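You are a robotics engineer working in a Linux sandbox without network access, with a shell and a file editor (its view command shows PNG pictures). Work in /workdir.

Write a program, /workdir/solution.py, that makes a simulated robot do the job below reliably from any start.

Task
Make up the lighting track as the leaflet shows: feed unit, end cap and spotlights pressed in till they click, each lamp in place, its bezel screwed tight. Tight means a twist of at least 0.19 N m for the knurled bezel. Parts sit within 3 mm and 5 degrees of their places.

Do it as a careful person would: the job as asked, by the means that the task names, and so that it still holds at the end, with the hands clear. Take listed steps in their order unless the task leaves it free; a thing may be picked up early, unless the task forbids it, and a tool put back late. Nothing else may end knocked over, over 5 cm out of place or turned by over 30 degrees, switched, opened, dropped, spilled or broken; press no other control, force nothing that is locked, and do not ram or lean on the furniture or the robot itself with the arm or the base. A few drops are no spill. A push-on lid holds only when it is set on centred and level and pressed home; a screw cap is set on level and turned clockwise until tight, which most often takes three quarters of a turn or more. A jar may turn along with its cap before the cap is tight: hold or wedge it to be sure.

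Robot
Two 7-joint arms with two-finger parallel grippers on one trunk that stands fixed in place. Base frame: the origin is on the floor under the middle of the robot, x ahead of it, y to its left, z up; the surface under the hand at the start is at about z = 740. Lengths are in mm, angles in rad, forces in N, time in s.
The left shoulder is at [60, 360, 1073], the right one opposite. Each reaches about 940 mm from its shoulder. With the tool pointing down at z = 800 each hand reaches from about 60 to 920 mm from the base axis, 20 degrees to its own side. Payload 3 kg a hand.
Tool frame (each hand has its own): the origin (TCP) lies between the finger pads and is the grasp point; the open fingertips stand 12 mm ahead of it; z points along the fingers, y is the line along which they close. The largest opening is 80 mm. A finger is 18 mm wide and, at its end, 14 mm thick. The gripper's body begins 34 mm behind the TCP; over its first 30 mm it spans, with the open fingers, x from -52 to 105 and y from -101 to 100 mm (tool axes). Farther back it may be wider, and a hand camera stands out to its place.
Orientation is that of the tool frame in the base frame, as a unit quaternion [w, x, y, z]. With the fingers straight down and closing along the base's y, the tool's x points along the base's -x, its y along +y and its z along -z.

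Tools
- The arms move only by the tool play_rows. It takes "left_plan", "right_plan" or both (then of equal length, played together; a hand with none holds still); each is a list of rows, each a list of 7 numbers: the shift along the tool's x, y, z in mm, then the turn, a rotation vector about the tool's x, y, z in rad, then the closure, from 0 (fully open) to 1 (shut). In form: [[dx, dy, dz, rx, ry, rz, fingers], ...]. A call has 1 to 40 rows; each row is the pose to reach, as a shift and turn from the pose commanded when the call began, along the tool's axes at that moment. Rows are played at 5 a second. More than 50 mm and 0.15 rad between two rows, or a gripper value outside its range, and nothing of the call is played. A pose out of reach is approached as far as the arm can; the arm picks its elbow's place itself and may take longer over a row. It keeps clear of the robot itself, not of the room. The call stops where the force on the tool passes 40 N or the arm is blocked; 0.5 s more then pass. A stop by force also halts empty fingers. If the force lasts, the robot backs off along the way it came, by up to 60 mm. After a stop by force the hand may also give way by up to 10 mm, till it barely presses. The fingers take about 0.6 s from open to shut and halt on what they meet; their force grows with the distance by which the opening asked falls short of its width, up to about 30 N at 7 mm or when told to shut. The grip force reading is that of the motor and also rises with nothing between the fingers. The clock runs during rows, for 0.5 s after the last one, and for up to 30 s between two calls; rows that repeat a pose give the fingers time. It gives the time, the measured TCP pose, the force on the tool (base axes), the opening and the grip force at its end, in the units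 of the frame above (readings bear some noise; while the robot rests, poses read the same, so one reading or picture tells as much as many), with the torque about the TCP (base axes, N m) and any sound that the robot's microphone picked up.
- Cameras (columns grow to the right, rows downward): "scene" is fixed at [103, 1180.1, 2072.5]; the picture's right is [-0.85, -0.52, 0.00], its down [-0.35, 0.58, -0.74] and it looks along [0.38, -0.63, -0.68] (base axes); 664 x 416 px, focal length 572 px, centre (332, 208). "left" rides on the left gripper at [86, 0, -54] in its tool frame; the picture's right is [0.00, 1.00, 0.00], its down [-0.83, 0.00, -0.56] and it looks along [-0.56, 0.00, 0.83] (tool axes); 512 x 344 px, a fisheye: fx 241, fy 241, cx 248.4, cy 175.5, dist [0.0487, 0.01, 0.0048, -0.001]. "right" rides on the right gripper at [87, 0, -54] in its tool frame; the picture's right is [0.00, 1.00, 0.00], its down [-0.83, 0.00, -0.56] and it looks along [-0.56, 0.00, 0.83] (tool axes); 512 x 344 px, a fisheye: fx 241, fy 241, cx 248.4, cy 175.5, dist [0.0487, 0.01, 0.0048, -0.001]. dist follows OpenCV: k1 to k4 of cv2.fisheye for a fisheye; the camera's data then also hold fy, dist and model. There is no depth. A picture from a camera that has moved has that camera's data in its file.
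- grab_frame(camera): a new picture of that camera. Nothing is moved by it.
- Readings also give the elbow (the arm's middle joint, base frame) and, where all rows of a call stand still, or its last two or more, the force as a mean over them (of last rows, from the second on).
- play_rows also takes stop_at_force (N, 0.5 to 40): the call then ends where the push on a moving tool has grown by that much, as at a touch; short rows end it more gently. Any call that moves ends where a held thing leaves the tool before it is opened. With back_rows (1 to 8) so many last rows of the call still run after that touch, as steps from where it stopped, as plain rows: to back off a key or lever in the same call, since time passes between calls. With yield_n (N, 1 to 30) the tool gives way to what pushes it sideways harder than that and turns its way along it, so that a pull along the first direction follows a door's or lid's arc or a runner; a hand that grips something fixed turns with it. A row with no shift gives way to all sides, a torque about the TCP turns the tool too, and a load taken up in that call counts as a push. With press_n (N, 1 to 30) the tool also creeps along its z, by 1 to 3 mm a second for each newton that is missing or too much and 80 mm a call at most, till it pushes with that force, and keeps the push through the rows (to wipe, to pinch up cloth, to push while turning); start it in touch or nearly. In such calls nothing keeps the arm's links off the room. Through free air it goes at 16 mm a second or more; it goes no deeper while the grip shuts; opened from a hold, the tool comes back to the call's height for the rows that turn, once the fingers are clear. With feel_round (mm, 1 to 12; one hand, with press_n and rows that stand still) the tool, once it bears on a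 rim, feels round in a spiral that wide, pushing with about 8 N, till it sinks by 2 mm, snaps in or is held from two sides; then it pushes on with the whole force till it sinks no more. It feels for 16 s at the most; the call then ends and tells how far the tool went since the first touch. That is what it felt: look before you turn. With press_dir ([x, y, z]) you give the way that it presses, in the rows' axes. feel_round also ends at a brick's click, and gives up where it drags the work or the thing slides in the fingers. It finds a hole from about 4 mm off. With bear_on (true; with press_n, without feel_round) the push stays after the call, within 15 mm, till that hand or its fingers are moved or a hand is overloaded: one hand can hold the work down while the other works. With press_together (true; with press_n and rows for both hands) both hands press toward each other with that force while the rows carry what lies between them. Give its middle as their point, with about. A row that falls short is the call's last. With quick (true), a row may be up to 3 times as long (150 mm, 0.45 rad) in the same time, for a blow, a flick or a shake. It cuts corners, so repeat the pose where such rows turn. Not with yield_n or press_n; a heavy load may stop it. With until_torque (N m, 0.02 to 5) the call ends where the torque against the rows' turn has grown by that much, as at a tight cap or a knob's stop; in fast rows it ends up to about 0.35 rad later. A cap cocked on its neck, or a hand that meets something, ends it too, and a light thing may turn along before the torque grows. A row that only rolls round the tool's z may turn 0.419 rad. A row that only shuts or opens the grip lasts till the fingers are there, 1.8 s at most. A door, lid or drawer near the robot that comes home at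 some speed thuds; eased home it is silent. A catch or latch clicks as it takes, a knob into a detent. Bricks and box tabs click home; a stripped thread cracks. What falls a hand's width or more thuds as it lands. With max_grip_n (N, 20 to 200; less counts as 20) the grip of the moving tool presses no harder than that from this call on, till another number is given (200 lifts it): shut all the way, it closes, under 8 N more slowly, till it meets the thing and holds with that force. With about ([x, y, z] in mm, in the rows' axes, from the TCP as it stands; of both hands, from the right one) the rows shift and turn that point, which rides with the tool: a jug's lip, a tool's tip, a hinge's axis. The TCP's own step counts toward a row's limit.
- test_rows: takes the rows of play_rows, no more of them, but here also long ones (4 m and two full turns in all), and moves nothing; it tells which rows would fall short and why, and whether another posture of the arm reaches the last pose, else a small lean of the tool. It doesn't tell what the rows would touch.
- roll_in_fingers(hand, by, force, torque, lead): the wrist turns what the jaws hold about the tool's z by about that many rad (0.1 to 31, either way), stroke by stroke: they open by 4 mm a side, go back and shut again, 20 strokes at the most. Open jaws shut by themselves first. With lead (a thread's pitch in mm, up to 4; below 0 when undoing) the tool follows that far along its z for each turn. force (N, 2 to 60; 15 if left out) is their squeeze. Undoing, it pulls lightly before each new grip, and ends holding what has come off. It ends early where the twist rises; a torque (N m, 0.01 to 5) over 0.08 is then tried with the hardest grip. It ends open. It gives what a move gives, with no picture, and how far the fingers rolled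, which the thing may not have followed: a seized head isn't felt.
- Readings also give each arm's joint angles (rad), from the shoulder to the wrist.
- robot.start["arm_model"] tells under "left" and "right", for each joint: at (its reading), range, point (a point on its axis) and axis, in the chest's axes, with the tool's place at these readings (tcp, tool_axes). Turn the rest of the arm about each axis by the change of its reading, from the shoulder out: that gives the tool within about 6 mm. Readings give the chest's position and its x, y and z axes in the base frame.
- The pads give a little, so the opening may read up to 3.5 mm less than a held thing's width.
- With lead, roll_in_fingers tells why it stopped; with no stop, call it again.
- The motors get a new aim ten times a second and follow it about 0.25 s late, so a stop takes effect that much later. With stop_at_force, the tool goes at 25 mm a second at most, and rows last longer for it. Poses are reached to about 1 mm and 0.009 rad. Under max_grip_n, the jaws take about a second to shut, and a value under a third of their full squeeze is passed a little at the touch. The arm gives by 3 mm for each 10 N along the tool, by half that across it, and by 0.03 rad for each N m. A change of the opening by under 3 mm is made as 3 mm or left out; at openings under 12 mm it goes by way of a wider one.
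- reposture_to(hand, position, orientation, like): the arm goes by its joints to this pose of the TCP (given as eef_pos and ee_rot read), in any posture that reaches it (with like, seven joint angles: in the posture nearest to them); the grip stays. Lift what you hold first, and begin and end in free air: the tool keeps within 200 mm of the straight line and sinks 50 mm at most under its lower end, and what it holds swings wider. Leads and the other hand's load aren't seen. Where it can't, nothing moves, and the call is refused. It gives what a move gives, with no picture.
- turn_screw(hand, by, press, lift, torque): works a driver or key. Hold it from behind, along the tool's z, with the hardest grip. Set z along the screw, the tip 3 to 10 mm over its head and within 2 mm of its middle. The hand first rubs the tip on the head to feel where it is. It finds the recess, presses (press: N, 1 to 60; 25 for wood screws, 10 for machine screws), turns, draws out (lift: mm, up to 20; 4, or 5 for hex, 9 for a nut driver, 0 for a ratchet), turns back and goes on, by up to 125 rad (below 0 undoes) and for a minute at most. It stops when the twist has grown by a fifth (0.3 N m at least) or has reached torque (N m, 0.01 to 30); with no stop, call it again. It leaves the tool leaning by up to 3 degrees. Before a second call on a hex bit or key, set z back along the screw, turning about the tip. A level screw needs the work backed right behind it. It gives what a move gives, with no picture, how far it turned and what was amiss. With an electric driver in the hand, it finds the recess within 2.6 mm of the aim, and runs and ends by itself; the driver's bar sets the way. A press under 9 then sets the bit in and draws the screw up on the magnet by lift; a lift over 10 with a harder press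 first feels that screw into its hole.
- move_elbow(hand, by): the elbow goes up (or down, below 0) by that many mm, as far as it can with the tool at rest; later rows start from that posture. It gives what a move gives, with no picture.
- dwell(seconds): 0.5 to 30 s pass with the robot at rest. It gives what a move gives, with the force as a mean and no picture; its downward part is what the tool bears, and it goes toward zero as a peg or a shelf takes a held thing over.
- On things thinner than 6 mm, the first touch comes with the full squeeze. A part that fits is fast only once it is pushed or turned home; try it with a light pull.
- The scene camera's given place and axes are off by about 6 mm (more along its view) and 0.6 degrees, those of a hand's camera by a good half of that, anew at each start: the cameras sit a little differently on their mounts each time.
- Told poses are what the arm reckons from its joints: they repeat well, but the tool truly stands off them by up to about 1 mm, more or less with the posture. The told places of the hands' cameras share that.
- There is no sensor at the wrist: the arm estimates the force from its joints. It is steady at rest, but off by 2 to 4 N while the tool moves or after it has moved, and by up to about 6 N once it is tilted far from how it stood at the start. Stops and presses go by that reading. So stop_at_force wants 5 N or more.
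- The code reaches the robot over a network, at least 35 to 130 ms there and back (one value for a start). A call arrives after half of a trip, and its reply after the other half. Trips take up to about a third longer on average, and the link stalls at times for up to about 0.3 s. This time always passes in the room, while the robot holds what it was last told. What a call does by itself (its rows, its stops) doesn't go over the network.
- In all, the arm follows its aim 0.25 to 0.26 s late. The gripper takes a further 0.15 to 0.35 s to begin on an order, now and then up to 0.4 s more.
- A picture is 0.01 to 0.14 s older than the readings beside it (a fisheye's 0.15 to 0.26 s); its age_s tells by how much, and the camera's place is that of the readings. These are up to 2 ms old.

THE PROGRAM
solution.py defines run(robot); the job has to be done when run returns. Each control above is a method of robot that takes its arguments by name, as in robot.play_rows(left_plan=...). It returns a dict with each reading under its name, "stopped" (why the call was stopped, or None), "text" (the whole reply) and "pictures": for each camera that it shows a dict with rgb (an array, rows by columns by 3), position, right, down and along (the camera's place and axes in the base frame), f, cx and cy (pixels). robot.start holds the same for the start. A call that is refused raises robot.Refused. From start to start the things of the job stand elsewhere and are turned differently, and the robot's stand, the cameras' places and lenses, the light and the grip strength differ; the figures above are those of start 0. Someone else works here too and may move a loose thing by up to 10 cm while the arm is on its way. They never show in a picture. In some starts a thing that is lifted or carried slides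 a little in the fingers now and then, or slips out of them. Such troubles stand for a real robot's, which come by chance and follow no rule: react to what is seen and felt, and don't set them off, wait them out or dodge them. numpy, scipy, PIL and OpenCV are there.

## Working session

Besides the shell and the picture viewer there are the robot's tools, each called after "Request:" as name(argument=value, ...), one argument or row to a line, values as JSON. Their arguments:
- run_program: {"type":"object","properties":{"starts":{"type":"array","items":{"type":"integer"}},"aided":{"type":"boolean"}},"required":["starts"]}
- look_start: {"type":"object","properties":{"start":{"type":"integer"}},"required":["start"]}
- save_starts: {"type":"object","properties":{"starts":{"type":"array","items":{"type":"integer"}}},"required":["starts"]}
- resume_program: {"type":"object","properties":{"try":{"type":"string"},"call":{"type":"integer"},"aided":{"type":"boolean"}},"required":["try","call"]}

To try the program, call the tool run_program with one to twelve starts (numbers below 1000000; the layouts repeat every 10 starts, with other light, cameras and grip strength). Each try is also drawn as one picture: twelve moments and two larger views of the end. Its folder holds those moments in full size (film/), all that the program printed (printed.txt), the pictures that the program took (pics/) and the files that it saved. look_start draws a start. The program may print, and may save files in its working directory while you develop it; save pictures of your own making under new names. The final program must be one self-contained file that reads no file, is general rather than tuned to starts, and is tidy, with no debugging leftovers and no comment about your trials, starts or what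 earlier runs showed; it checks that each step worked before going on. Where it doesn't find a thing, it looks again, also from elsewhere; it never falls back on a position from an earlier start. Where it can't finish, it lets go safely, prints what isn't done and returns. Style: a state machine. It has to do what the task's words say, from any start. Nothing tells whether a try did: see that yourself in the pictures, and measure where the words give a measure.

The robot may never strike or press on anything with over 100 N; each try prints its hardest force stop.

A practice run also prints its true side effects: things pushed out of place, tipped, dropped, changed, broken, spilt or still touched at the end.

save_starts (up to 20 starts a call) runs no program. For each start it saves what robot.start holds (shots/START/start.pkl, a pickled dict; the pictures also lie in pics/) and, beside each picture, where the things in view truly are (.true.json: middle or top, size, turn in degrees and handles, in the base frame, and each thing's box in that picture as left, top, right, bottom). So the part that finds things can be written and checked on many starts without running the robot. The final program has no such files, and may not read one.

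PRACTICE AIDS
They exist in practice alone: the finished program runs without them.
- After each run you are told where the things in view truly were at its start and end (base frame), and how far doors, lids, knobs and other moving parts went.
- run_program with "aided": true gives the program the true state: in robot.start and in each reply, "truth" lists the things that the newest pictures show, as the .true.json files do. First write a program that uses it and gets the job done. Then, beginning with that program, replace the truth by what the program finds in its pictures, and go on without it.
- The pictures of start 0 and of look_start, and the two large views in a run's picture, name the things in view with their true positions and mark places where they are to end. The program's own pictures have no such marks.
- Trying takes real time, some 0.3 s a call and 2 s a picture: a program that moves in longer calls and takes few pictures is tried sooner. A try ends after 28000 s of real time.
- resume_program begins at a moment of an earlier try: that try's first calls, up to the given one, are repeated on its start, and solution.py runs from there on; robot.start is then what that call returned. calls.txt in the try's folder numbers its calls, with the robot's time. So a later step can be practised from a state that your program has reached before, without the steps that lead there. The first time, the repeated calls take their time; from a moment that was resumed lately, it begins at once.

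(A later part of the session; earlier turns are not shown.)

Request:
run_program(
  starts=[20,26,27,28],
  aided=true,
)

```text
start 20: the program ran to its end; ended at 124 s after 50 calls; force stops 0; side effects: none; picture: runs/014_start20/film.png
truly, at the start (base frame, mm): lamp module middle [658.0, -233.0, 756.0], turned -94.0 degrees; lamp module middle [677.0, -299.0, 756.0], turned -120.0 degrees; lamp module middle [612.0, -40.0, 756.0], turned -120.0 degrees; track feed unit middle [815.0, 389.0, 778.0], turned -90.0 degrees; track end cap middle [697.0, -73.0, 754.0], turned -115.0 degrees; spotlight body middle [901.0, 484.0, 806.0], turned -90.0 degrees; knurled bezel middle [786.0, -325.0, 754.0], turned -93.0 degrees; spotlight body middle [815.0, 485.0, 806.0], turned -90.0 degrees; knurled bezel middle [758.0, -174.0, 754.0], turned -96.0 degrees; spotlight body middle [901.0, 388.0, 806.0], turned -90.0 degrees; knurled bezel middle [877.0, 16.0, 754.0], turned -73.0 degrees
truly, at the end (base frame, mm): lamp module middle [658.0, -233.0, 756.0], turned -94.0 degrees; lamp module middle [677.0, -299.0, 756.0], turned -120.0 degrees; lamp module middle [612.0, -40.0, 756.0], turned -120.0 degrees; track feed unit middle [814.0, 390.0, 794.0], turned -73.0 degrees; track end cap middle [697.0, -73.0, 754.0], turned -115.0 degrees; spotlight body middle [901.0, 484.0, 806.0], turned -90.0 degrees; knurled bezel middle [786.0, -325.0, 754.0], turned -93.0 degrees; spotlight body middle [815.0, 485.0, 806.0], turned -90.0 degrees; knurled bezel middle [758.0, -174.0, 754.0], turned -96.0 degrees; spotlight body middle [901.0, 388.0, 806.0], turned -90.0 degrees; knurled bezel middle [877.0, 16.0, 754.0], turned -73.0 degrees
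 8.1 -5.6][ 0.9 -1.  -0.2]
    fit calibrate v5 q0.94 d[ 3.6  0.9 -0. ] rot[ 0.   0.  -0.3] at[725.  149.3 740.2] mount[0.5 0.3 1.8][-0.2 -0.1  0.3]
    fit calibrate v5 q0.94 d[-1.3  0.9 -0. ] rot[ 0.   0.  -0.3] at[725.1 149.3 740.2] mount[0.5 0.3 1.8][-0.2 -0.1  0.4]
    fit calibrate v9 q0.94 d[ 4.1  0.  -1.1] rot[-0.1  0.   0.7] at[724.1 149.4 739.1] mount[-1.9  0.  -2. ][-0.4  0.1 -0.3]
    fit calibrate v9 q0.94 d[-0.9  0.1 -1.1] rot[-0.1  0.   0.7] at[724.1 149.4 739.1] mount[-1.9  0.  -2. ][-0.4  0.1 -0.3]
    fit calibrate v9 q0.66 d[-1.3  4.7 -2.6] rot[-0.5  0.1 -0.4] at[728.7 154.  737.6] mount[9.5 3.9 3.3][ 0.  -1.2  0.1]
APPROACH feed unit #30 t92.6 left seat at[807.6 387.8 761.8] c0.47 z42 w19.0 tilt0.00 roll0.7
    judge feed unit v13 q0.85 d[ 7.   1.1 -0.6] err[-0.5 -0.1 -0.8] yaw-0.5 tilt0.0/0
    judge black spotlight v13 q0.63 d[ 2.5  1.7 -0.4] err[ 0.2  1.3 -0.5] yaw-0.8 tilt0.0/0
    find black spotlight v13 True [901.1 485.2 761.7] err[ 0.1  1.2 -0.3] yaw-0.9 tilt0.0/0
  grip #33
    #35 l play [8.0] z804.6 F[1.4, -0.7, 4.8] Mz-0.05 w34.5 g0.1
    width 18.9 force 30.1 hold[ 0.6  0.1 43.5]
  carry #36
  insert #37
    fit held_pose v14 q0.33 d[ 0.6 -0.  -1. ] rot[ 0.  -0.3  2.1] err[ 0.3 -0.4 -2.1] yaw-16.1 tilt0.6/0
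feed unit: it doesn't sit in the fingers as it did
  recover #38
  carry #38
  insert #39
    fit held_pose v15 q0.37 d[ 0.5  0.2 -1.2] rot[ 0.6 -0.8  1.2] err[ 0.1 -0.3 -2.4] yaw-17.0 tilt0.7/0
feed unit: it doesn't sit in the fingers as it did
  recover #40
  carry #40
  insert #41
    fit held_pose v16 q0.41 d[-0.  -0.3 -0.7] rot[ 0.8 -0.9  0.2] err[-0.4 -1.  -1.4] yaw-17.5 tilt1.3/0
feed unit: it doesn't sit in the fingers as it did
  recover #42
  carry #42
  set_down #43
    fit held_pose v17 q0.29 d[ 1.   0.2 -0.7] rot[ 0.9 -1.2 -1. ] err[-0.1 -0.7 -1.9] yaw-18.7 tilt1.5/0
feed unit: it doesn't sit in the fingers as it did
  recover #44
  carry #44
  set_down #45
    fit held_pose v18 q0.30 d[ 0.2  0.4 -1.2] rot[ 1.1 -1.1  0. ] err[-0.8 -0.5 -2.2] yaw-17.6 tilt1.5/0
feed unit: it doesn't sit in the fingers as it did
  recover #46
  carry #46
  set_down #47
    fit held_pose v19 q0.29 d[ 0.9  1.5 -1.3] rot[ 1.2 -1.2 -1. ] err[ 0.6  0.5 -2.4] yaw-18.7 tilt1.6/0
feed unit: it doesn't sit in the fingers as it did
  recover #48
  finish #48
Not done: feed unit, end cap, black spotlight, white spotlight, gold spotlight, orange lamp, pink lamp, green lamp, black bezel, white bezel, gold bezel
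real 176 cpu 26 pictures 20

start 26: the program ran to its end; ended at 846 s after 290 calls; force stops 0; side effects: none; picture: runs/014_start26/film.png
truly, at the start (base frame, mm): lamp module middle [645.0, 10.0, 756.0], turned -118.0 degrees; lamp module middle [666.0, -77.0, 756.0], turned -74.0 degrees; lamp module middle [586.0, 95.0, 756.0], turned -86.0 degrees; track feed unit middle [567.0, 597.0, 778.0], turned -123.0 degrees; track end cap middle [676.0, 127.0, 754.0], turned -68.0 degrees; spotlight body middle [692.0, 631.0, 806.0], turned -123.0 degrees; knurled bezel middle [802.0, -107.0, 754.0], turned -107.0 degrees; spotlight body middle [620.0, 678.0, 806.0], turned -123.0 degrees; knurled bezel middle [743.0, -12.0, 754.0], turned -58.0 degrees; spotlight body middle [639.0, 550.0, 806.0], turned -123.0 degrees; knurled bezel middle [904.0, 197.0, 754.0], turned -115.0 degrees; slotted block middle [629.0, 614.0, 751.0], turned -123.0 degrees
truly, at the end (base frame, mm): lamp module middle [645.0, 10.0, 756.0], turned -118.0 degrees; lamp module middle [666.0, -77.0, 756.0], turned -74.0 degrees; lamp module middle [725.0, 234.0, 876.0], turned -71.0 degrees; track feed unit middle [595.0, 397.0, 758.0], turned 105.0 degrees; track end cap middle [725.0, 160.0, 774.0], turned -89.0 degrees; spotlight body middle [627.0, 614.0, 788.0], turned -73.0 degrees; knurled bezel middle [802.0, -107.0, 754.0], turned -107.0 degrees; spotlight body middle [608.0, 685.0, 808.0], turned -123.0 degrees; knurled bezel middle [743.0, -12.0, 754.0], turned -58.0 degrees; spotlight body middle [725.0, 235.0, 820.0], turned -89.0 degrees; knurled bezel middle [725.0, 235.0, 883.0], turned -118.0 degrees; slotted block middle [629.0, 614.0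, 751.0], turned -123.0 degrees
 yaw33.5 tilt0.0/15
APPROACH white spotlight #257 t720.1 left seat at[602.5 691.6 761.8] c0.09 z81 w52.0 tilt0.00 roll0.1
    judge white spotlight v86 q0.39 d[ 2.8 -4.2 -0. ] err[-2.7  2.5 -2.2] yaw30.0 tilt0.0/15
    find white spotlight v86 False  
white spotlight: it isn't where it was
  recover #259
APPROACH green lamp #260 t729.0 left seat at[586.5  96.4 739.8] c0.02 z26 w38.0 tilt0.00 roll-0.1
    judge green lamp v87 q0.92 d[ 0.  -0.7 -0.5] err[ 0.6  0.8 -0.9] tilt0.0/0
  grip #262
    #264 l play [8.0] z766.0 F[-0.8, -0.8, 0.0] Mz0.17 w54.3 g0.0
    width 36.9 force 43.9 hold[ 0.4  0.1 26.7]
  carry #265
  insert #266
    fit held_pose v88 q0.91 d[0.5 0.7 0.2] rot[-0.  -0.3 -0. ] err[ 1.2  0.3 -0.6] tilt0.5/1
    fit insert v88 q0.93 d[ 0.1 -0.4 -0.1] rot[-0.  -0.   0.3] err[ 1.   0.2 -0.9] yaw-0.3 tilt0.4/0
    #269 l play [6.0] z893.5 F[-1.2, 0.5, -0.8] Mz0.06 w36.9 g44.4
  check #270
    fit check v89 q1.00 d[ 0.  -0.4  0.1] rot[ 0. -0. -0.] err[ 0.7  1.  -1. ] tilt0.4/0
APPROACH gold bezel #272 t752.0 left seat at[540.2 239.9 740. ] c0.02 z18 w56.0 tilt0.00 roll-0.0
    judge gold bezel v90 q0.91 d[-0.2  0.2 -0.1] err[-0.1  1.1  0.2] tilt0.2/0
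  grip #274
    #276 l play [8.0] z757.7 F[-1.5, 0.1, -0.1] Mz0.05 w71.8 g0.1
    width 54.0 force 43.8 hold[ 0.5 -0.  17.5]
  carry #277
  insert #278
    fit held_pose v91 q0.73 d[0.3 0.9 0.4] rot[0.6 0.9 0. ] err[0.8 0.2 0.5] tilt0.9/0
    fit insert v91 q0.90 d[-0.1 -0.3 -0.1] rot[-0.  -0.   0.5] err[ 0.9  0.3 -0.9] yaw-0.1 tilt0.4/0
    #281 l play [6.0] z889.0 F[0.3, -0.2, 0.9] Mz0.06 w53.6 g43.0 | stopped in row 15 (left hand): the force on the tool changed by as much as was asked; the commanded pose now lies on the row's line, as far along as the tool go
    #282 l play [6.0] z889.0 F[0.2, -0.1, 0.8] Mz0.05 w53.6 g43.0 | stopped in row 3 (left hand): the force on the tool changed by as much as was asked; the commanded pose now lies on the row's line, as far along as the tool got
  screw #282
    #283 l play [6] z888.5 F[0.6, 1.6, 5.3] Mz0.08 w53.6 g43.0
    #286 l roll [16.0, 30.0, 0.45, 1.5] z884.1 F[0.2, 2.6, 0.6] Mz0.13 w68.8 g0.0 | fingers rolled: 11.432 | strokes: 7 | stopped: the twist at the wrist rose to the torque asked for
  check #287
    fit check v92 q0.92 d[-0.4  0.2  1.1] rot[ 0.   0.2 -0. ] err[ 0.1  0.7 -0.1] tilt0.2/0
  inspect #289
  finish #289
Not done: feed unit, black spotlight, white spotlight, orange lamp, pink lamp, black bezel, white bezel
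real 1022 cpu 188 pictures 93

start 27: the program ran to its end; ended at 724 s after 238 calls; force stops 0; side effects: none; picture: runs/014_start27/film.png
truly, at the start (base frame, mm): lamp module middle [607.0, -138.0, 756.0], turned -53.0 degrees; lamp module middle [601.0, -281.0, 756.0], turned -68.0 degrees; lamp module middle [681.0, -122.0, 756.0], turned -66.0 degrees; track feed unit middle [822.0, 433.0, 778.0], turned -105.0 degrees; track end cap middle [823.0, 5.0, 754.0], turned -103.0 degrees; spotlight body middle [931.0, 503.0, 806.0], turned -105.0 degrees; knurled bezel middle [799.0, -312.0, 754.0], turned -71.0 degrees; spotlight body middle [848.0, 526.0, 806.0], turned -105.0 degrees; knurled bezel middle [757.0, -213.0, 754.0], turned -71.0 degrees; spotlight body middle [905.0, 410.0, 806.0], turned -105.0 degrees; knurled bezel middle [767.0, -92.0, 754.0], turned -78.0 degrees
truly, at the end (base frame, mm): lamp module middle [724.0, 215.0, 876.0], turned -23.0 degrees; lamp module middle [724.0, 125.0, 876.0], turned -22.0 degrees; lamp module middle [725.0, 35.0, 876.0], turned -50.0 degrees; track feed unit middle [725.0, 305.0, 792.0], turned -89.0 degrees; track end cap middle [725.0, -40.0, 774.0], turned -90.0 degrees; spotlight body middle [725.0, 215.0, 820.0], turned -90.0 degrees; knurled bezel middle [725.0, 215.0, 883.0], turned -25.0 degrees; spotlight body middle [725.0, 125.0, 820.0], turned -90.0 degrees; knurled bezel middle [725.0, 125.0, 883.0], turned -54.0 degrees; spotlight body middle [725.0, 35.0, 820.0], turned -89.0 degrees; knurled bezel middle [725.0, 35.0, 883.0], turned -17.0 degrees
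es: 6 | stopped: the twist at the wrist rose to the torque asked for
  check #202
    fit check v47 q0.90 d[0.9 0.7 0.6] rot[ 0.1  0.2 -0. ] err[ 0.3  1.1 -0.4] tilt0.3/0
APPROACH white bezel #204 t592.3 right [ 620. -160.] at[ 756.6 -212.   739.8] c1.61 z18 w56.0 tilt0.00 roll-0.1
    judge white bezel v48 q0.80 d[-0.7 -0.3  0.3] err[-1.2  0.7  0.5] tilt0.0/0
  grip #208
    #210 r play [8.0] z757.6 F[-1.1, 0.5, -0.7] Mz0.15 w72.2 g0.0
    width 54.4 force 33.7 hold[-0.3 -0.1 17.2]
  carry #211
  set_down #212
    fit held_pose v49 q0.68 d[0.4 1.1 0.5] rot[ 0.2 -0.3 -0. ] err[-0.1  1.2  0.4] tilt0.1/0
    #214 r play [6.0] z757.6 F[-0.5, -0.4, -0.7] Mz0.13 w54.2 g34.2 | stopped in row 26 (right hand): the force on the tool changed by as much as was asked; the commanded pose now lies on the row's line, as far along as the tool g
    #215 r play [6.0] z757.6 F[-0.8, -0.7, -0.8] Mz0.16 w54.2 g33.6 | stopped in row 3 (right hand): the force on the tool changed by as much as was asked; the commanded pose now lies on the row's line, as far along as the tool go
APPROACH white bezel #217 t625.1 left seat at[ 620.5 -159.9  740. ] c0.05 z18 w56.0 tilt0.00 roll0.1
    judge white bezel v50 q0.86 d[-0.4 -0.2 -0.2] err[-0.9  0.9  0.2] tilt0.1/0
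  grip #220
    #222 l play [8.0] z757.6 F[0.3, -1.6, 0.5] Mz-0.07 w72.7 g0.1
    width 54.2 force 34.1 hold[-0.1 -0.  17.8]
  carry #223
  insert #224
    fit held_pose v51 q0.70 d[-0.2  0.7  0.6] rot[0.6 0.7 0. ] err[-1.5  1.5 -0.3] tilt0.2/1
    fit insert v51 q0.88 d[-0.2  0.6  0. ] rot[0.  0.  0.1] err[-0.5  0.5 -0.3] yaw0.0 tilt0.4/0
    #227 l play [6.0] z889.1 F[0.3, -2.1, 0.4] Mz0.0 w54.0 g33.6 | stopped in row 16 (left hand): the force on the tool changed by as much as was asked; the commanded pose now lies on the row's line, as far along as the tool go
    #228 l play [6.0] z889.1 F[-0.2, -2.0, 0.7] Mz-0.02 w54.0 g33.2 | stopped in row 4 (left hand): the force on the tool changed by as much as was asked; the commanded pose now lies on the row's line, as far along as the tool got
  screw #228
    #229 l play [6] z888.7 F[-0.3, 0.1, 7.0] Mz-0.06 w54.0 g33.1
    #233 l roll [16.0, 30.0, 0.45, 1.5] z886.7 F[-2.0, -1.4, 0.4] Mz0.0 w68.7 g0.0 | fingers rolled: 11.048 | strokes: 6 | stopped: the twist at the wrist rose to the torque asked for
  check #234
    fit check v52 q0.83 d[ 1.  -0.1  0. ] rot[ 0.1  0.2 -0. ] err[ 0.1  0.5 -0.6] tilt0.2/0
  inspect #236
  finish #236
The track is made up.
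real 913 cpu 62 pictures 53

start 28: the program ran to its end; ended at 949 s after 332 calls; force stops 0; side effects: none; picture: runs/014_start28/film.png
truly, at the start (base frame, mm): lamp module middle [685.0, -201.0, 756.0], turned -66.0 degrees; lamp module middle [658.0, -278.0, 756.0], turned -71.0 degrees; lamp module middle [610.0, -134.0, 756.0], turned -73.0 degrees; track feed unit middle [727.0, 411.0, 778.0], turned -111.0 degrees; track end cap middle [830.0, 89.0, 754.0], turned -115.0 degrees; spotlight body middle [842.0, 470.0, 806.0], turned -111.0 degrees; knurled bezel middle [911.0, -151.0, 754.0], turned -127.0 degrees; spotlight body middle [761.0, 501.0, 806.0], turned -111.0 degrees; knurled bezel middle [798.0, -222.0, 754.0], turned -85.0 degrees; spotlight body middle [807.0, 380.0, 806.0], turned -111.0 degrees; knurled bezel middle [794.0, -100.0, 754.0], turned -64.0 degrees; slotted block middle [784.0, 440.0, 751.0], turned -111.0 degrees
truly, at the end (base frame, mm): lamp module middle [725.0, 215.0, 876.0], turned -22.0 degrees; lamp module middle [725.0, 125.0, 876.0], turned -44.0 degrees; lamp module middle [725.0, 34.0, 876.0], turned -58.0 degrees; track feed unit middle [728.0, 411.0, 778.0], turned -112.0 degrees; track end cap middle [725.0, -40.0, 774.0], turned -92.0 degrees; spotlight body middle [725.0, 215.0, 820.0], turned -90.0 degrees; knurled bezel middle [725.0, 215.0, 883.0], turned 87.0 degrees; spotlight body middle [725.0, 125.0, 820.0], turned -90.0 degrees; knurled bezel middle [725.0, 125.0, 883.0], turned -71.0 degrees; spotlight body middle [725.0, 35.0, 820.0], turned -90.0 degrees; knurled bezel middle [725.0, 35.0, 883.0], turned -33.0 degrees
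row 2: joint 7 at its end (1 is at the shoulder); short by 5.0 mm and 0.017 rad)
black bezel: the fingers met something
  recover #296
    #297 r play [] z870.3 F[0.3, -0.2, 2.4] Mz0.02 w72.6 g0.1 | right hand out of reach, approached as far as the arm can: row 2 (row 2: joint 7 at its end (1 is at the shoulder); short by 6.0 mm and 0.0 rad)
APPROACH black bezel #297 t810.1 right [560.  20.] at[ 911.5 -150.3  738.4] c5.39 z26 w56.0 tilt0.71 roll-2.6
    judge black bezel v63 q0.75 d[-0.1  0.9  0.3] err[ 0.4  1.6 -1. ] tilt0.0/0
  grip #299
    #301 r play [8.0] z765.1 F[-1.7, 0.1, 2.0] Mz0.0 w72.6 g0.1
    width 54.3 force 29.6 hold[-9.4  0.  26.7]
  carry #302
  set_down #305
    fit held_pose v64 q0.86 d[-0.5 -1.5 -0.5] rot[ 1.7 -0.4 -0. ] err[-0.5 -0.9 -1.6] tilt2.4/1
    #307 r play [6.0] z765.3 F[0.0, -0.4, 0.0] Mz0.24 w54.0 g27.9 | stopped in row 25 (right hand): the force on the tool changed by as much as was asked; the commanded pose now lies on the row's line, as far along as the tool g
    #308 r play [6.0] z765.1 F[-1.5, -2.1, 4.7] Mz0.24 w54.0 g27.7
APPROACH black bezel #310 t849.5 left seat at[560.7  20.  740. ] c0.05 z18 w56.0 tilt0.00 roll-0.1
    judge black bezel v65 q0.77 d[ 0.4  0.4 -0.4] err[ 0.1 -0.7 -0. ] tilt0.1/0
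  grip #313
    #315 l play [8.0] z757.6 F[-1.3, -0.9, 1.3] Mz0.32 w73.0 g0.1
    width 55.5 force 30.5 hold[-0.  -0.1 18. ]
  carry #316
  insert #317
    fit held_pose v66 q0.78 d[ 0.1 -0.8 -0. ] rot[0.4 0.6 0. ] err[ 1.  -1.3 -1.2] tilt0.7/1
    fit insert v66 q0.77 d[-0.3 -1.2 -0.3] rot[-0.   0.   0.2] err[ 0.5 -1.1 -1.8] yaw0.1 tilt0.2/0
    #322 l play [6.0] z889.1 F[-0.4, 0.3, 1.7] Mz0.26 w55.5 g30.1 | stopped in row 14 (left hand): the force on the tool changed by as much as was asked; the commanded pose now lies on the row's line, as far along as the tool go
    #323 l play [6.0] z889.1 F[-0.6, 0.3, 2.2] Mz0.25 w55.5 g30.3 | stopped in row 3 (left hand): the force on the tool changed by as much as was asked; the commanded pose now lies on the row's line, as far along as the tool got
  screw #323
    #324 l play [6] z888.7 F[0.9, -1.5, 6.5] Mz0.27 w55.5 g29.7
    #327 l roll [16.0, 30.0, 0.45, 1.5] z883.1 F[-2.4, 0.7, 0.4] Mz0.4 w69.9 g0.0 | fingers rolled: 10.681 | strokes: 6 | stopped: the twist at the wrist rose to the torque asked for
  check #328
    fit check v67 q0.77 d[-0.2  0.6  1.1] rot[-0.  0. -0.] err[ 0.1 -0.5 -1. ] tilt0.2/0
  inspect #330
  finish #330
Not done: feed unit
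real 1167 cpu 94 pictures 68
```

```bash
cd /workdir; ls; ls runs | tail -20; wc -l src/*.py dev/*.py; cat src/10_geometry.py src/20_models.py
```

```text
dev
pics
runs
shots
solution.py
src
start0
v
006_start1
007_start1
008_start1
009_start1
010_start1
012_start10
012_start11
012_start12
012_start13
012_start14
012_start15
012_start16
012_start17
012_start18
012_start19
013_start22
014_start20
014_start26
014_start27
014_start28
   217 src/10_geometry.py
   116 src/20_models.py
   336 src/30_vision.py
   157 src/40_motion.py
   202 src/50_planning.py
   363 src/60_job.py
     4 dev/build.py
    23 dev/cam0.py
    69 dev/dbg.py
   111 dev/eng.py
    23 dev/exp2.py
    30 dev/exp3.py
    47 dev/exp4.py
    19 dev/exp5.py
    11 dev/exp6.py
    30 dev/fit_track.py
    42 dev/lib0.py
     6 dev/log.py
    18 dev/mont.py
    31 dev/off.py
    12 dev/t1.py
    48 dev/t2.py
    30 dev/t3.py
    14 dev/t4.py
     9 dev/t5.py
    18 dev/t6.py
    10 dev/t7.py
    42 dev/t8.py
     7 dev/t9.py
     6 dev/v.py
  2051 total
"""Make up a lighting track with a two-armed robot.

The hand cameras find every part by its colour and fix its pose by fitting the edges of a
model.  A planner picks a grasp that is in reach and clear of everything else, both where the
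part lies and where it goes.  A state machine takes the parts in the leaflet's order and checks
each step by touch, sound and sight.  Lengths are in mm, angles in rad, forces in N; poses are
4 x 4 matrices in the base frame.
"""
from dataclasses import dataclass, field, replace
from enum import Enum, auto
from functools import lru_cache

import cv2
import numpy as np
from scipy.spatial import ConvexHull
from scipy.spatial.transform import Rotation

TABLE = 740.0
WORKSPACE = ((400.0, 1060.0), (-520.0, 860.0))      # x and y range in which parts are sought
UP = np.array([0.0, 0.0, 1.0])
DOWN = np.diag([-1.0, 1.0, -1.0])                   # the tool's axes with the fingers straight down

inv = np.linalg.inv
norm = np.linalg.norm


# ---------------------------------------------------------------------------- poses and solids

def turn(x=0.0, y=0.0, z=0.0):
    return Rotation.from_rotvec([x, y, z]).as_matrix()


def turn_vector(R):
    return Rotation.from_matrix(R).as_rotvec()


def frame(p=(0.0, 0.0, 0.0), R=None):
    T = np.eye(4)
    T[:3, 3] = p
    if R is not None:
        T[:3, :3] = R
    return T


def apply(T, points):
    return np.asarray(points, float) @ T[:3, :3].T + T[:3, 3]


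def shifted(T, by):
    return frame(by) @ T


def spun(T, by):
    """T turned about its own z."""
    return T @ frame(R=turn(z=by))


def lifted(T, by):
    return shifted(T, by * UP)


def angle_between(A, B):
    return norm(turn_vector(A[:3, :3].T @ B[:3, :3]))


def wrap(angle):
    return (angle + np.pi) % (2 * np.pi) - np.pi


def grid(*axes):
    return np.stack(np.meshgrid(*axes, indexing="ij"), -1).reshape(-1, len(axes))


class Box:
    def __init__(self, xs, ys, zs):
        self.low, self.high = np.sort(np.array([xs, ys, zs], float)).T

    def span(self, origin, rays, grow):
        """The stretch of each ray that lies inside."""
        a, b = (self.low - grow - origin) / rays, (self.high + grow - origin) / rays
        return np.minimum(a, b).max(1), np.maximum(a, b).min(1)

    def distance(self, points):
        gap = np.maximum(self.low - points, points - self.high)
        return norm(np.maximum(gap, 0), axis=1) + np.minimum(gap.max(1), 0)

    def skin(self, step):
        points = grid(*[np.linspace(a, b, 2 + int((b - a) / step)) for a, b in zip(self.low, self.high)])
        return points[self.distance(points) > -1e-6]


class Tube:
    """A cylinder about z, with or without a bore."""

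    def __init__(self, radius, zs, bore=0.0):
        self.radius, self.bore = radius, bore
        self.low, self.high = np.array([[-radius, -radius, zs[0]], [radius, radius, zs[1]]], float)

    def span(self, origin, rays, grow):
        a, b = (rays[:, :2] ** 2).sum(1), rays[:, :2] @ origin[:2]

        def within(radius):
            square = b * b - a * (origin[:2] @ origin[:2] - radius ** 2)
            root = np.sqrt(np.maximum(square, 0))
            return np.where(square > 0, (-b - root) / a, np.inf), np.where(square > 0, (root - b) / a, -np.inf)

        enter, leave = within(self.radius + grow)
        ends = np.array([[self.low[2] - grow], [self.high[2] + grow]]) - origin[2]
        enter = np.maximum(enter, (ends / rays[:, 2]).min(0))
        leave = np.minimum(leave, (ends / rays[:, 2]).max(0))
        if self.bore:
            first, last = within(self.bore - grow)
            enter = np.where((first <= enter) & (enter < last), last, enter)
        return enter, leave

    def distance(self, points):
        radial = norm(points[:, :2], axis=1) - self.radius
        axial = np.maximum(self.low[2] - points[:, 2], points[:, 2] - self.high[2])
        return np.hypot(np.maximum(radial, 0), np.maximum(axial, 0)) + np.minimum(np.maximum(radial, axial), 0)

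    def skin(self, step):
        heights = np.linspace(self.low[2], self.high[2], 2 + int((self.high[2] - self.low[2]) / step))
        return np.vstack([circle(self.radius, z, 4 + int(7 * self.radius / step))[:, :3] for z in heights])


def cast(solids, T, eye, rays, grow=0.0):
    """How many ray lengths it is from the eye to the solids at pose T; inf where they are missed."""
    origin, rays = apply(inv(T), eye), rays @ T[:3, :3]
    rays = np.where(np.abs(rays) < 1e-9, 1e-9, rays)
    depth = np.full(len(rays), np.inf)
    for solid in solids:
        enter, leave = solid.span(origin, rays, grow)
        depth = np.where((enter < leave) & (leave > 0), np.minimum(depth, enter), depth)
    return depth


# Edges are sampled as rows of a point and a unit tangent.

def line(a, b, count):
    a, b = np.array(a, float), np.array(b, float)
    along = np.arange(1, count + 1)[:, None] / (count + 1)
    return np.c_[a + along * (b - a), np.tile((b - a) / norm(b - a), (count, 1))]


def circle(radius, z, count=40):
    a = np.arange(count) * 2 * np.pi / count
    return np.c_[radius * np.cos(a), radius * np.sin(a), np.full(count, z), -np.sin(a), np.cos(a), 0 * a]


def outline(corners, spacing):
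    return np.vstack([line(a, b, max(2, int(norm(np.subtract(a, b)) / spacing)))
                      for a, b in zip(corners, corners[1:] + corners[:1])])


def box_edges(box, spacing):
    (x0, y0, z0), (x1, y1, z1) = box.low, box.high
    corners = [(x0, y0), (x1, y0), (x1, y1), (x0, y1)]
    return np.vstack([outline([(*c, z) for c in corners], spacing) for z in (z0, z1)]
                     + [line((*c, z0), (*c, z1), max(2, int((z1 - z0) / spacing))) for c in corners])


def sticker(xs, y, zs):
    return outline([(xs[0], y, zs[0]), (xs[1], y, zs[0]), (xs[1], y, zs[1]), (xs[0], y, zs[1])], 5)


@dataclass(eq=False)
class Shape:
    """A rigid model.  Its first `coloured` solids have the part's colour."""
    solids: list
    lines: list = field(default_factory=list)
    flanks: tuple = ()              # (radius, z range) of cylinders whose outline shows
    coloured: int = 99
    round: bool = False

    def __post_init__(self):
        low = np.min([s.low for s in self.solids], 0)
        high = np.max([s.high for s in self.solids], 0)
        self.centre, self.radius = (low + high) / 2, norm(high - low) / 2
        self.bounds = Box(*zip(low, high))
        self.skin = np.vstack([s.skin(max(7.0, self.radius / 14)) for s in self.solids])
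        self.hull = self.skin[ConvexHull(self.skin).vertices]

    def edges(self, eye):
        """The edges for an eye that is given in the shape's own frame."""
        edges = list(self.lines)
        for radius, (z0, z1) in self.flanks:
            spread = np.arccos(min(1.0, radius / norm(eye[:2])))
            for a in np.arctan2(eye[1], eye[0]) + np.array([-spread, spread]):
                x, y = radius * np.cos(a), radius * np.sin(a)
                edges.append(line((x, y, z0), (x, y, z1), max(2, int((z1 - z0) / 2.5))))
        return np.vstack(edges)

    def distance(self, T, points):
        points = apply(inv(T), points)
        return np.min([s.distance(points) for s in self.solids], 0)


def gap_between(a, A, b, B, far=30.0):
    """The distance between shape a at pose A and shape b at pose B, or far if it is more."""
    gap = far
    if norm(apply(A, a.centre) - apply(B, b.centre)) < a.radius + b.radius + far:
        for skin, shape, T in ((a.skin, b, inv(B) @ A), (b.skin, a, inv(A) @ B)):
            points = apply(T, skin)
            points = points[shape.bounds.distance(points) < gap]
            if len(points):
                gap = min(gap, *(solid.distance(points).min() for solid in shape.solids))
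    return gap




def lowest(shape, T):
    return apply(T, shape.hull)[:, 2].min()


def highest(shape, T):
    return apply(T, shape.hull)[:, 2].max()
# ---------------------------------------------------------------------------- the things

# The track's x runs from the feed end to the cap end, its stickers face -y, and z = 0 is the
# table.  Parts that click in have their origin on the face that comes to lie on the track.
TRACK_TOP = 36.0
POCKETS = (-155.0, -65.0, 25.0, 115.0)
CAP_POCKET = 186.0
TONGUE = 16.0
BLOCK_TOP = 22.0
CUP_FLOOR, CUP_RIM = 84.0, 104.0    # heights on a spotlight body
BEZEL_TIGHT = 92.3                  # height of a tight bezel's lower edge on the body
THREAD_TRAVEL, THREAD_PITCH = 3.0, 1.5
FINGERTIP = 12.0                    # how far the fingers stand ahead of the TCP


def track_shape():
    top, web = TRACK_TOP, TRACK_TOP - 5
    solids = [Box((194, 200), (-8, 8), (0, top)), Box((-200, 200), (-8, 8), (0, 17))]
    lines = [line((200, -18, top), (200, 18, top), 8), line((194, -8, top), (194, 8, top), 4)]
    for side in (-1, 1):
        solids.append(Box((-200, 200), (8 * side, 18 * side), (0, top)))
        lines += [line((-200, y * side, top), (194, y * side, top), 50) for y in (8, 18)]
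        lines += [line((x, 18 * side, 5), (x, 18 * side, top), 5) for x in (-200, 200)]
        for x in (-110, 70):
            solids.append(Box((x - 12, x + 12), (18 * side, 42 * side), (0, 2.5)))
            lines.append(line((x - 12, 42 * side, 2.5), (x + 12, 42 * side, 2.5), 5))
            lines += [line((x + dx, 21 * side, 2.5), (x + dx, 42 * side, 2.5), 5) for dx in (-12, 12)]
    ends = [-200] + [x + dx for x in POCKETS for dx in (-28, 28)] + [CAP_POCKET - 8]
    solids += [Box(xs, (-9, 9), (0, web)) for xs in zip(ends[::2], ends[1::2])]
    lines += [line((x, -8, web), (x, 8, web), 6) for x in ends]
    lines += [sticker((x - 16, x + 16), -18.2, (12, 30)) for x in POCKETS[1:]]
    return Shape(solids, lines)


def feed_shape():
    case = Box((-36.6, 36.6), (-17.7, 17.7), (0, 28))
    return Shape([case, Tube(8.7, (28, 48)), Box((-26, 26), (-7, 7), (-TONGUE, 0))],
                 [box_edges(case, 5)] + [sticker((-17, 17), y, (7, 21)) for y in (-18, 18)],
                 [(8.7, (34, 43))], coloured=2)


def body_shape():
    base = Box((-32.7, 32.7), (-14.5, 14.5), (0, 19.5))
    return Shape([base, Tube(6, (19, 30)), Tube(25, (30, 62)), Tube(26, (62, CUP_FLOOR)),
                  Tube(26, (CUP_FLOOR, 90), 19.5), Tube(23.6, (90, CUP_RIM), 19.5),
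                  Box((-26, 26), (-7, 7), (-TONGUE, 0))],
                 [box_edges(base, 4), circle(23.6, CUP_RIM), circle(19.5, CUP_RIM), circle(26, 62)],
                 [(26, (63, 88))], coloured=6)


def cap_shape():
    solids = [Box((-11.3, 19.3), (-17.7, 17.7), (0, 12.6)), Box((-7, 7), (-7, 7), (-15, 0)),
              Box((15.3, 19.3), (-17.7, 17.7), (-15, 0))]
    return Shape(solids, [box_edges(solids[0], 3.5)]
                 + [line((x, y, -14), (x, y, -1), 4) for box in solids[1:] for x, y in
                    grid([box.low[0], box.high[0]], [box.low[1], box.high[1]])]
                 + [outline([(15.3, -17.7, -15), (19.3, -17.7, -15), (19.3, 17.7, -15), (15.3, 17.7, -15)], 6)])


TRACK, FEED, BODY, CAP = track_shape(), feed_shape(), body_shape(), cap_shape()
LAMP = Shape([Tube(19, (12.5, 31.6)), Tube(18.5, (0, 12.5))],
             [circle(19, 31.6), circle(19, 12.5), circle(18.5, 0.5), circle(3.5, 31.8, 12)], [(19, (14, 30))], coloured=1, round=True)
BEZEL = Shape([Tube(27.7, (26, 28.7), 16), Tube(28, (0, 26), 24.5)],
              [circle(27.7, 28.7), circle(16, 28.7), circle(28, 0.5)], [(28, (3, 24))], round=True)
BLOCK = Shape([Box((-95, 95), (-72, 72), (0, BLOCK_TOP))])
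BLOCK_SLOTS = grid([-48.0, 48.0], [-43.0, 43.0], [BLOCK_TOP])
SHEET = Shape([Box((-210, 210), (0, 12), (0, 300))])    # the leaflet, hinged back about its x
SHEET_LEAN = turn(x=-0.49)


@dataclass(eq=False)
class Thing:
    name: str
    shape: Shape
    colour: str
    step: int = 0                   # its number in the leaflet
    host: object = None             # what it goes on,
    place: tuple = None             # and where in that thing's frame
    needs: object = None            # what has to be there before it
    pose: np.ndarray = None
    done: bool = False
    reachable_at: np.ndarray = None     # a place where it was found to stay within reach
    setbacks: int = 0
    bad_grips: list = field(default_factory=list)

    def centre(self):
        return apply(self.pose, self.shape.centre)

    def seat(self):
        host = self.host
        return (host.pose if host.done else host.seat()) @ frame(self.place)


def leaflet_parts(track):
    """What the leaflet puts on the track."""
    parts = [Thing("feed unit", FEED, "grey", 1, track, (POCKETS[0], 0, TRACK_TOP), track),
             Thing("end cap", CAP, "black", 2, track, (CAP_POCKET, 0, TRACK_TOP), track)]
    for x, finish, tint in zip(POCKETS[1:], ("black", "white", "gold"), ("orange", "pink", "green")):
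        body = Thing(f"{finish} spotlight", BODY, finish, 3, track, (x, 0, TRACK_TOP), track)
        lamp = Thing(f"{tint} lamp", LAMP, tint, 4, body, (0, 0, CUP_FLOOR), body)
        parts += [body, lamp, Thing(f"{finish} bezel", BEZEL, finish, 5, body, (0, 0, BEZEL_TIGHT), lamp)]
    return sorted(parts, key=lambda part: part.step)


@lru_cache(maxsize=None)
def fingers(opening):
    return Shape([Box((-half, half), (side * (opening / 2 + inner), side * (opening / 2 + outer)), zs)
                  for side in (-1, 1)
                  for half, inner, outer, zs in ((9, 0, 14, (-6, FINGERTIP)), (10, 10, 22, (-16, -6)), (11, 12, 28, (-34, -16)))])


PALM = Shape([Box((-21, 21), (-102, 102), (-60, -34)), Box((-30, 30), (-104, 104), (-118, -60)),
              Box((-53, -28), (-17, 17), (-84, -43)), Box((74, 110), (-16, 16), (-86, -47)),
              Box((30, 74), (-8, 8), (-100, -72)), Tube(47, (-290, -105))])
```

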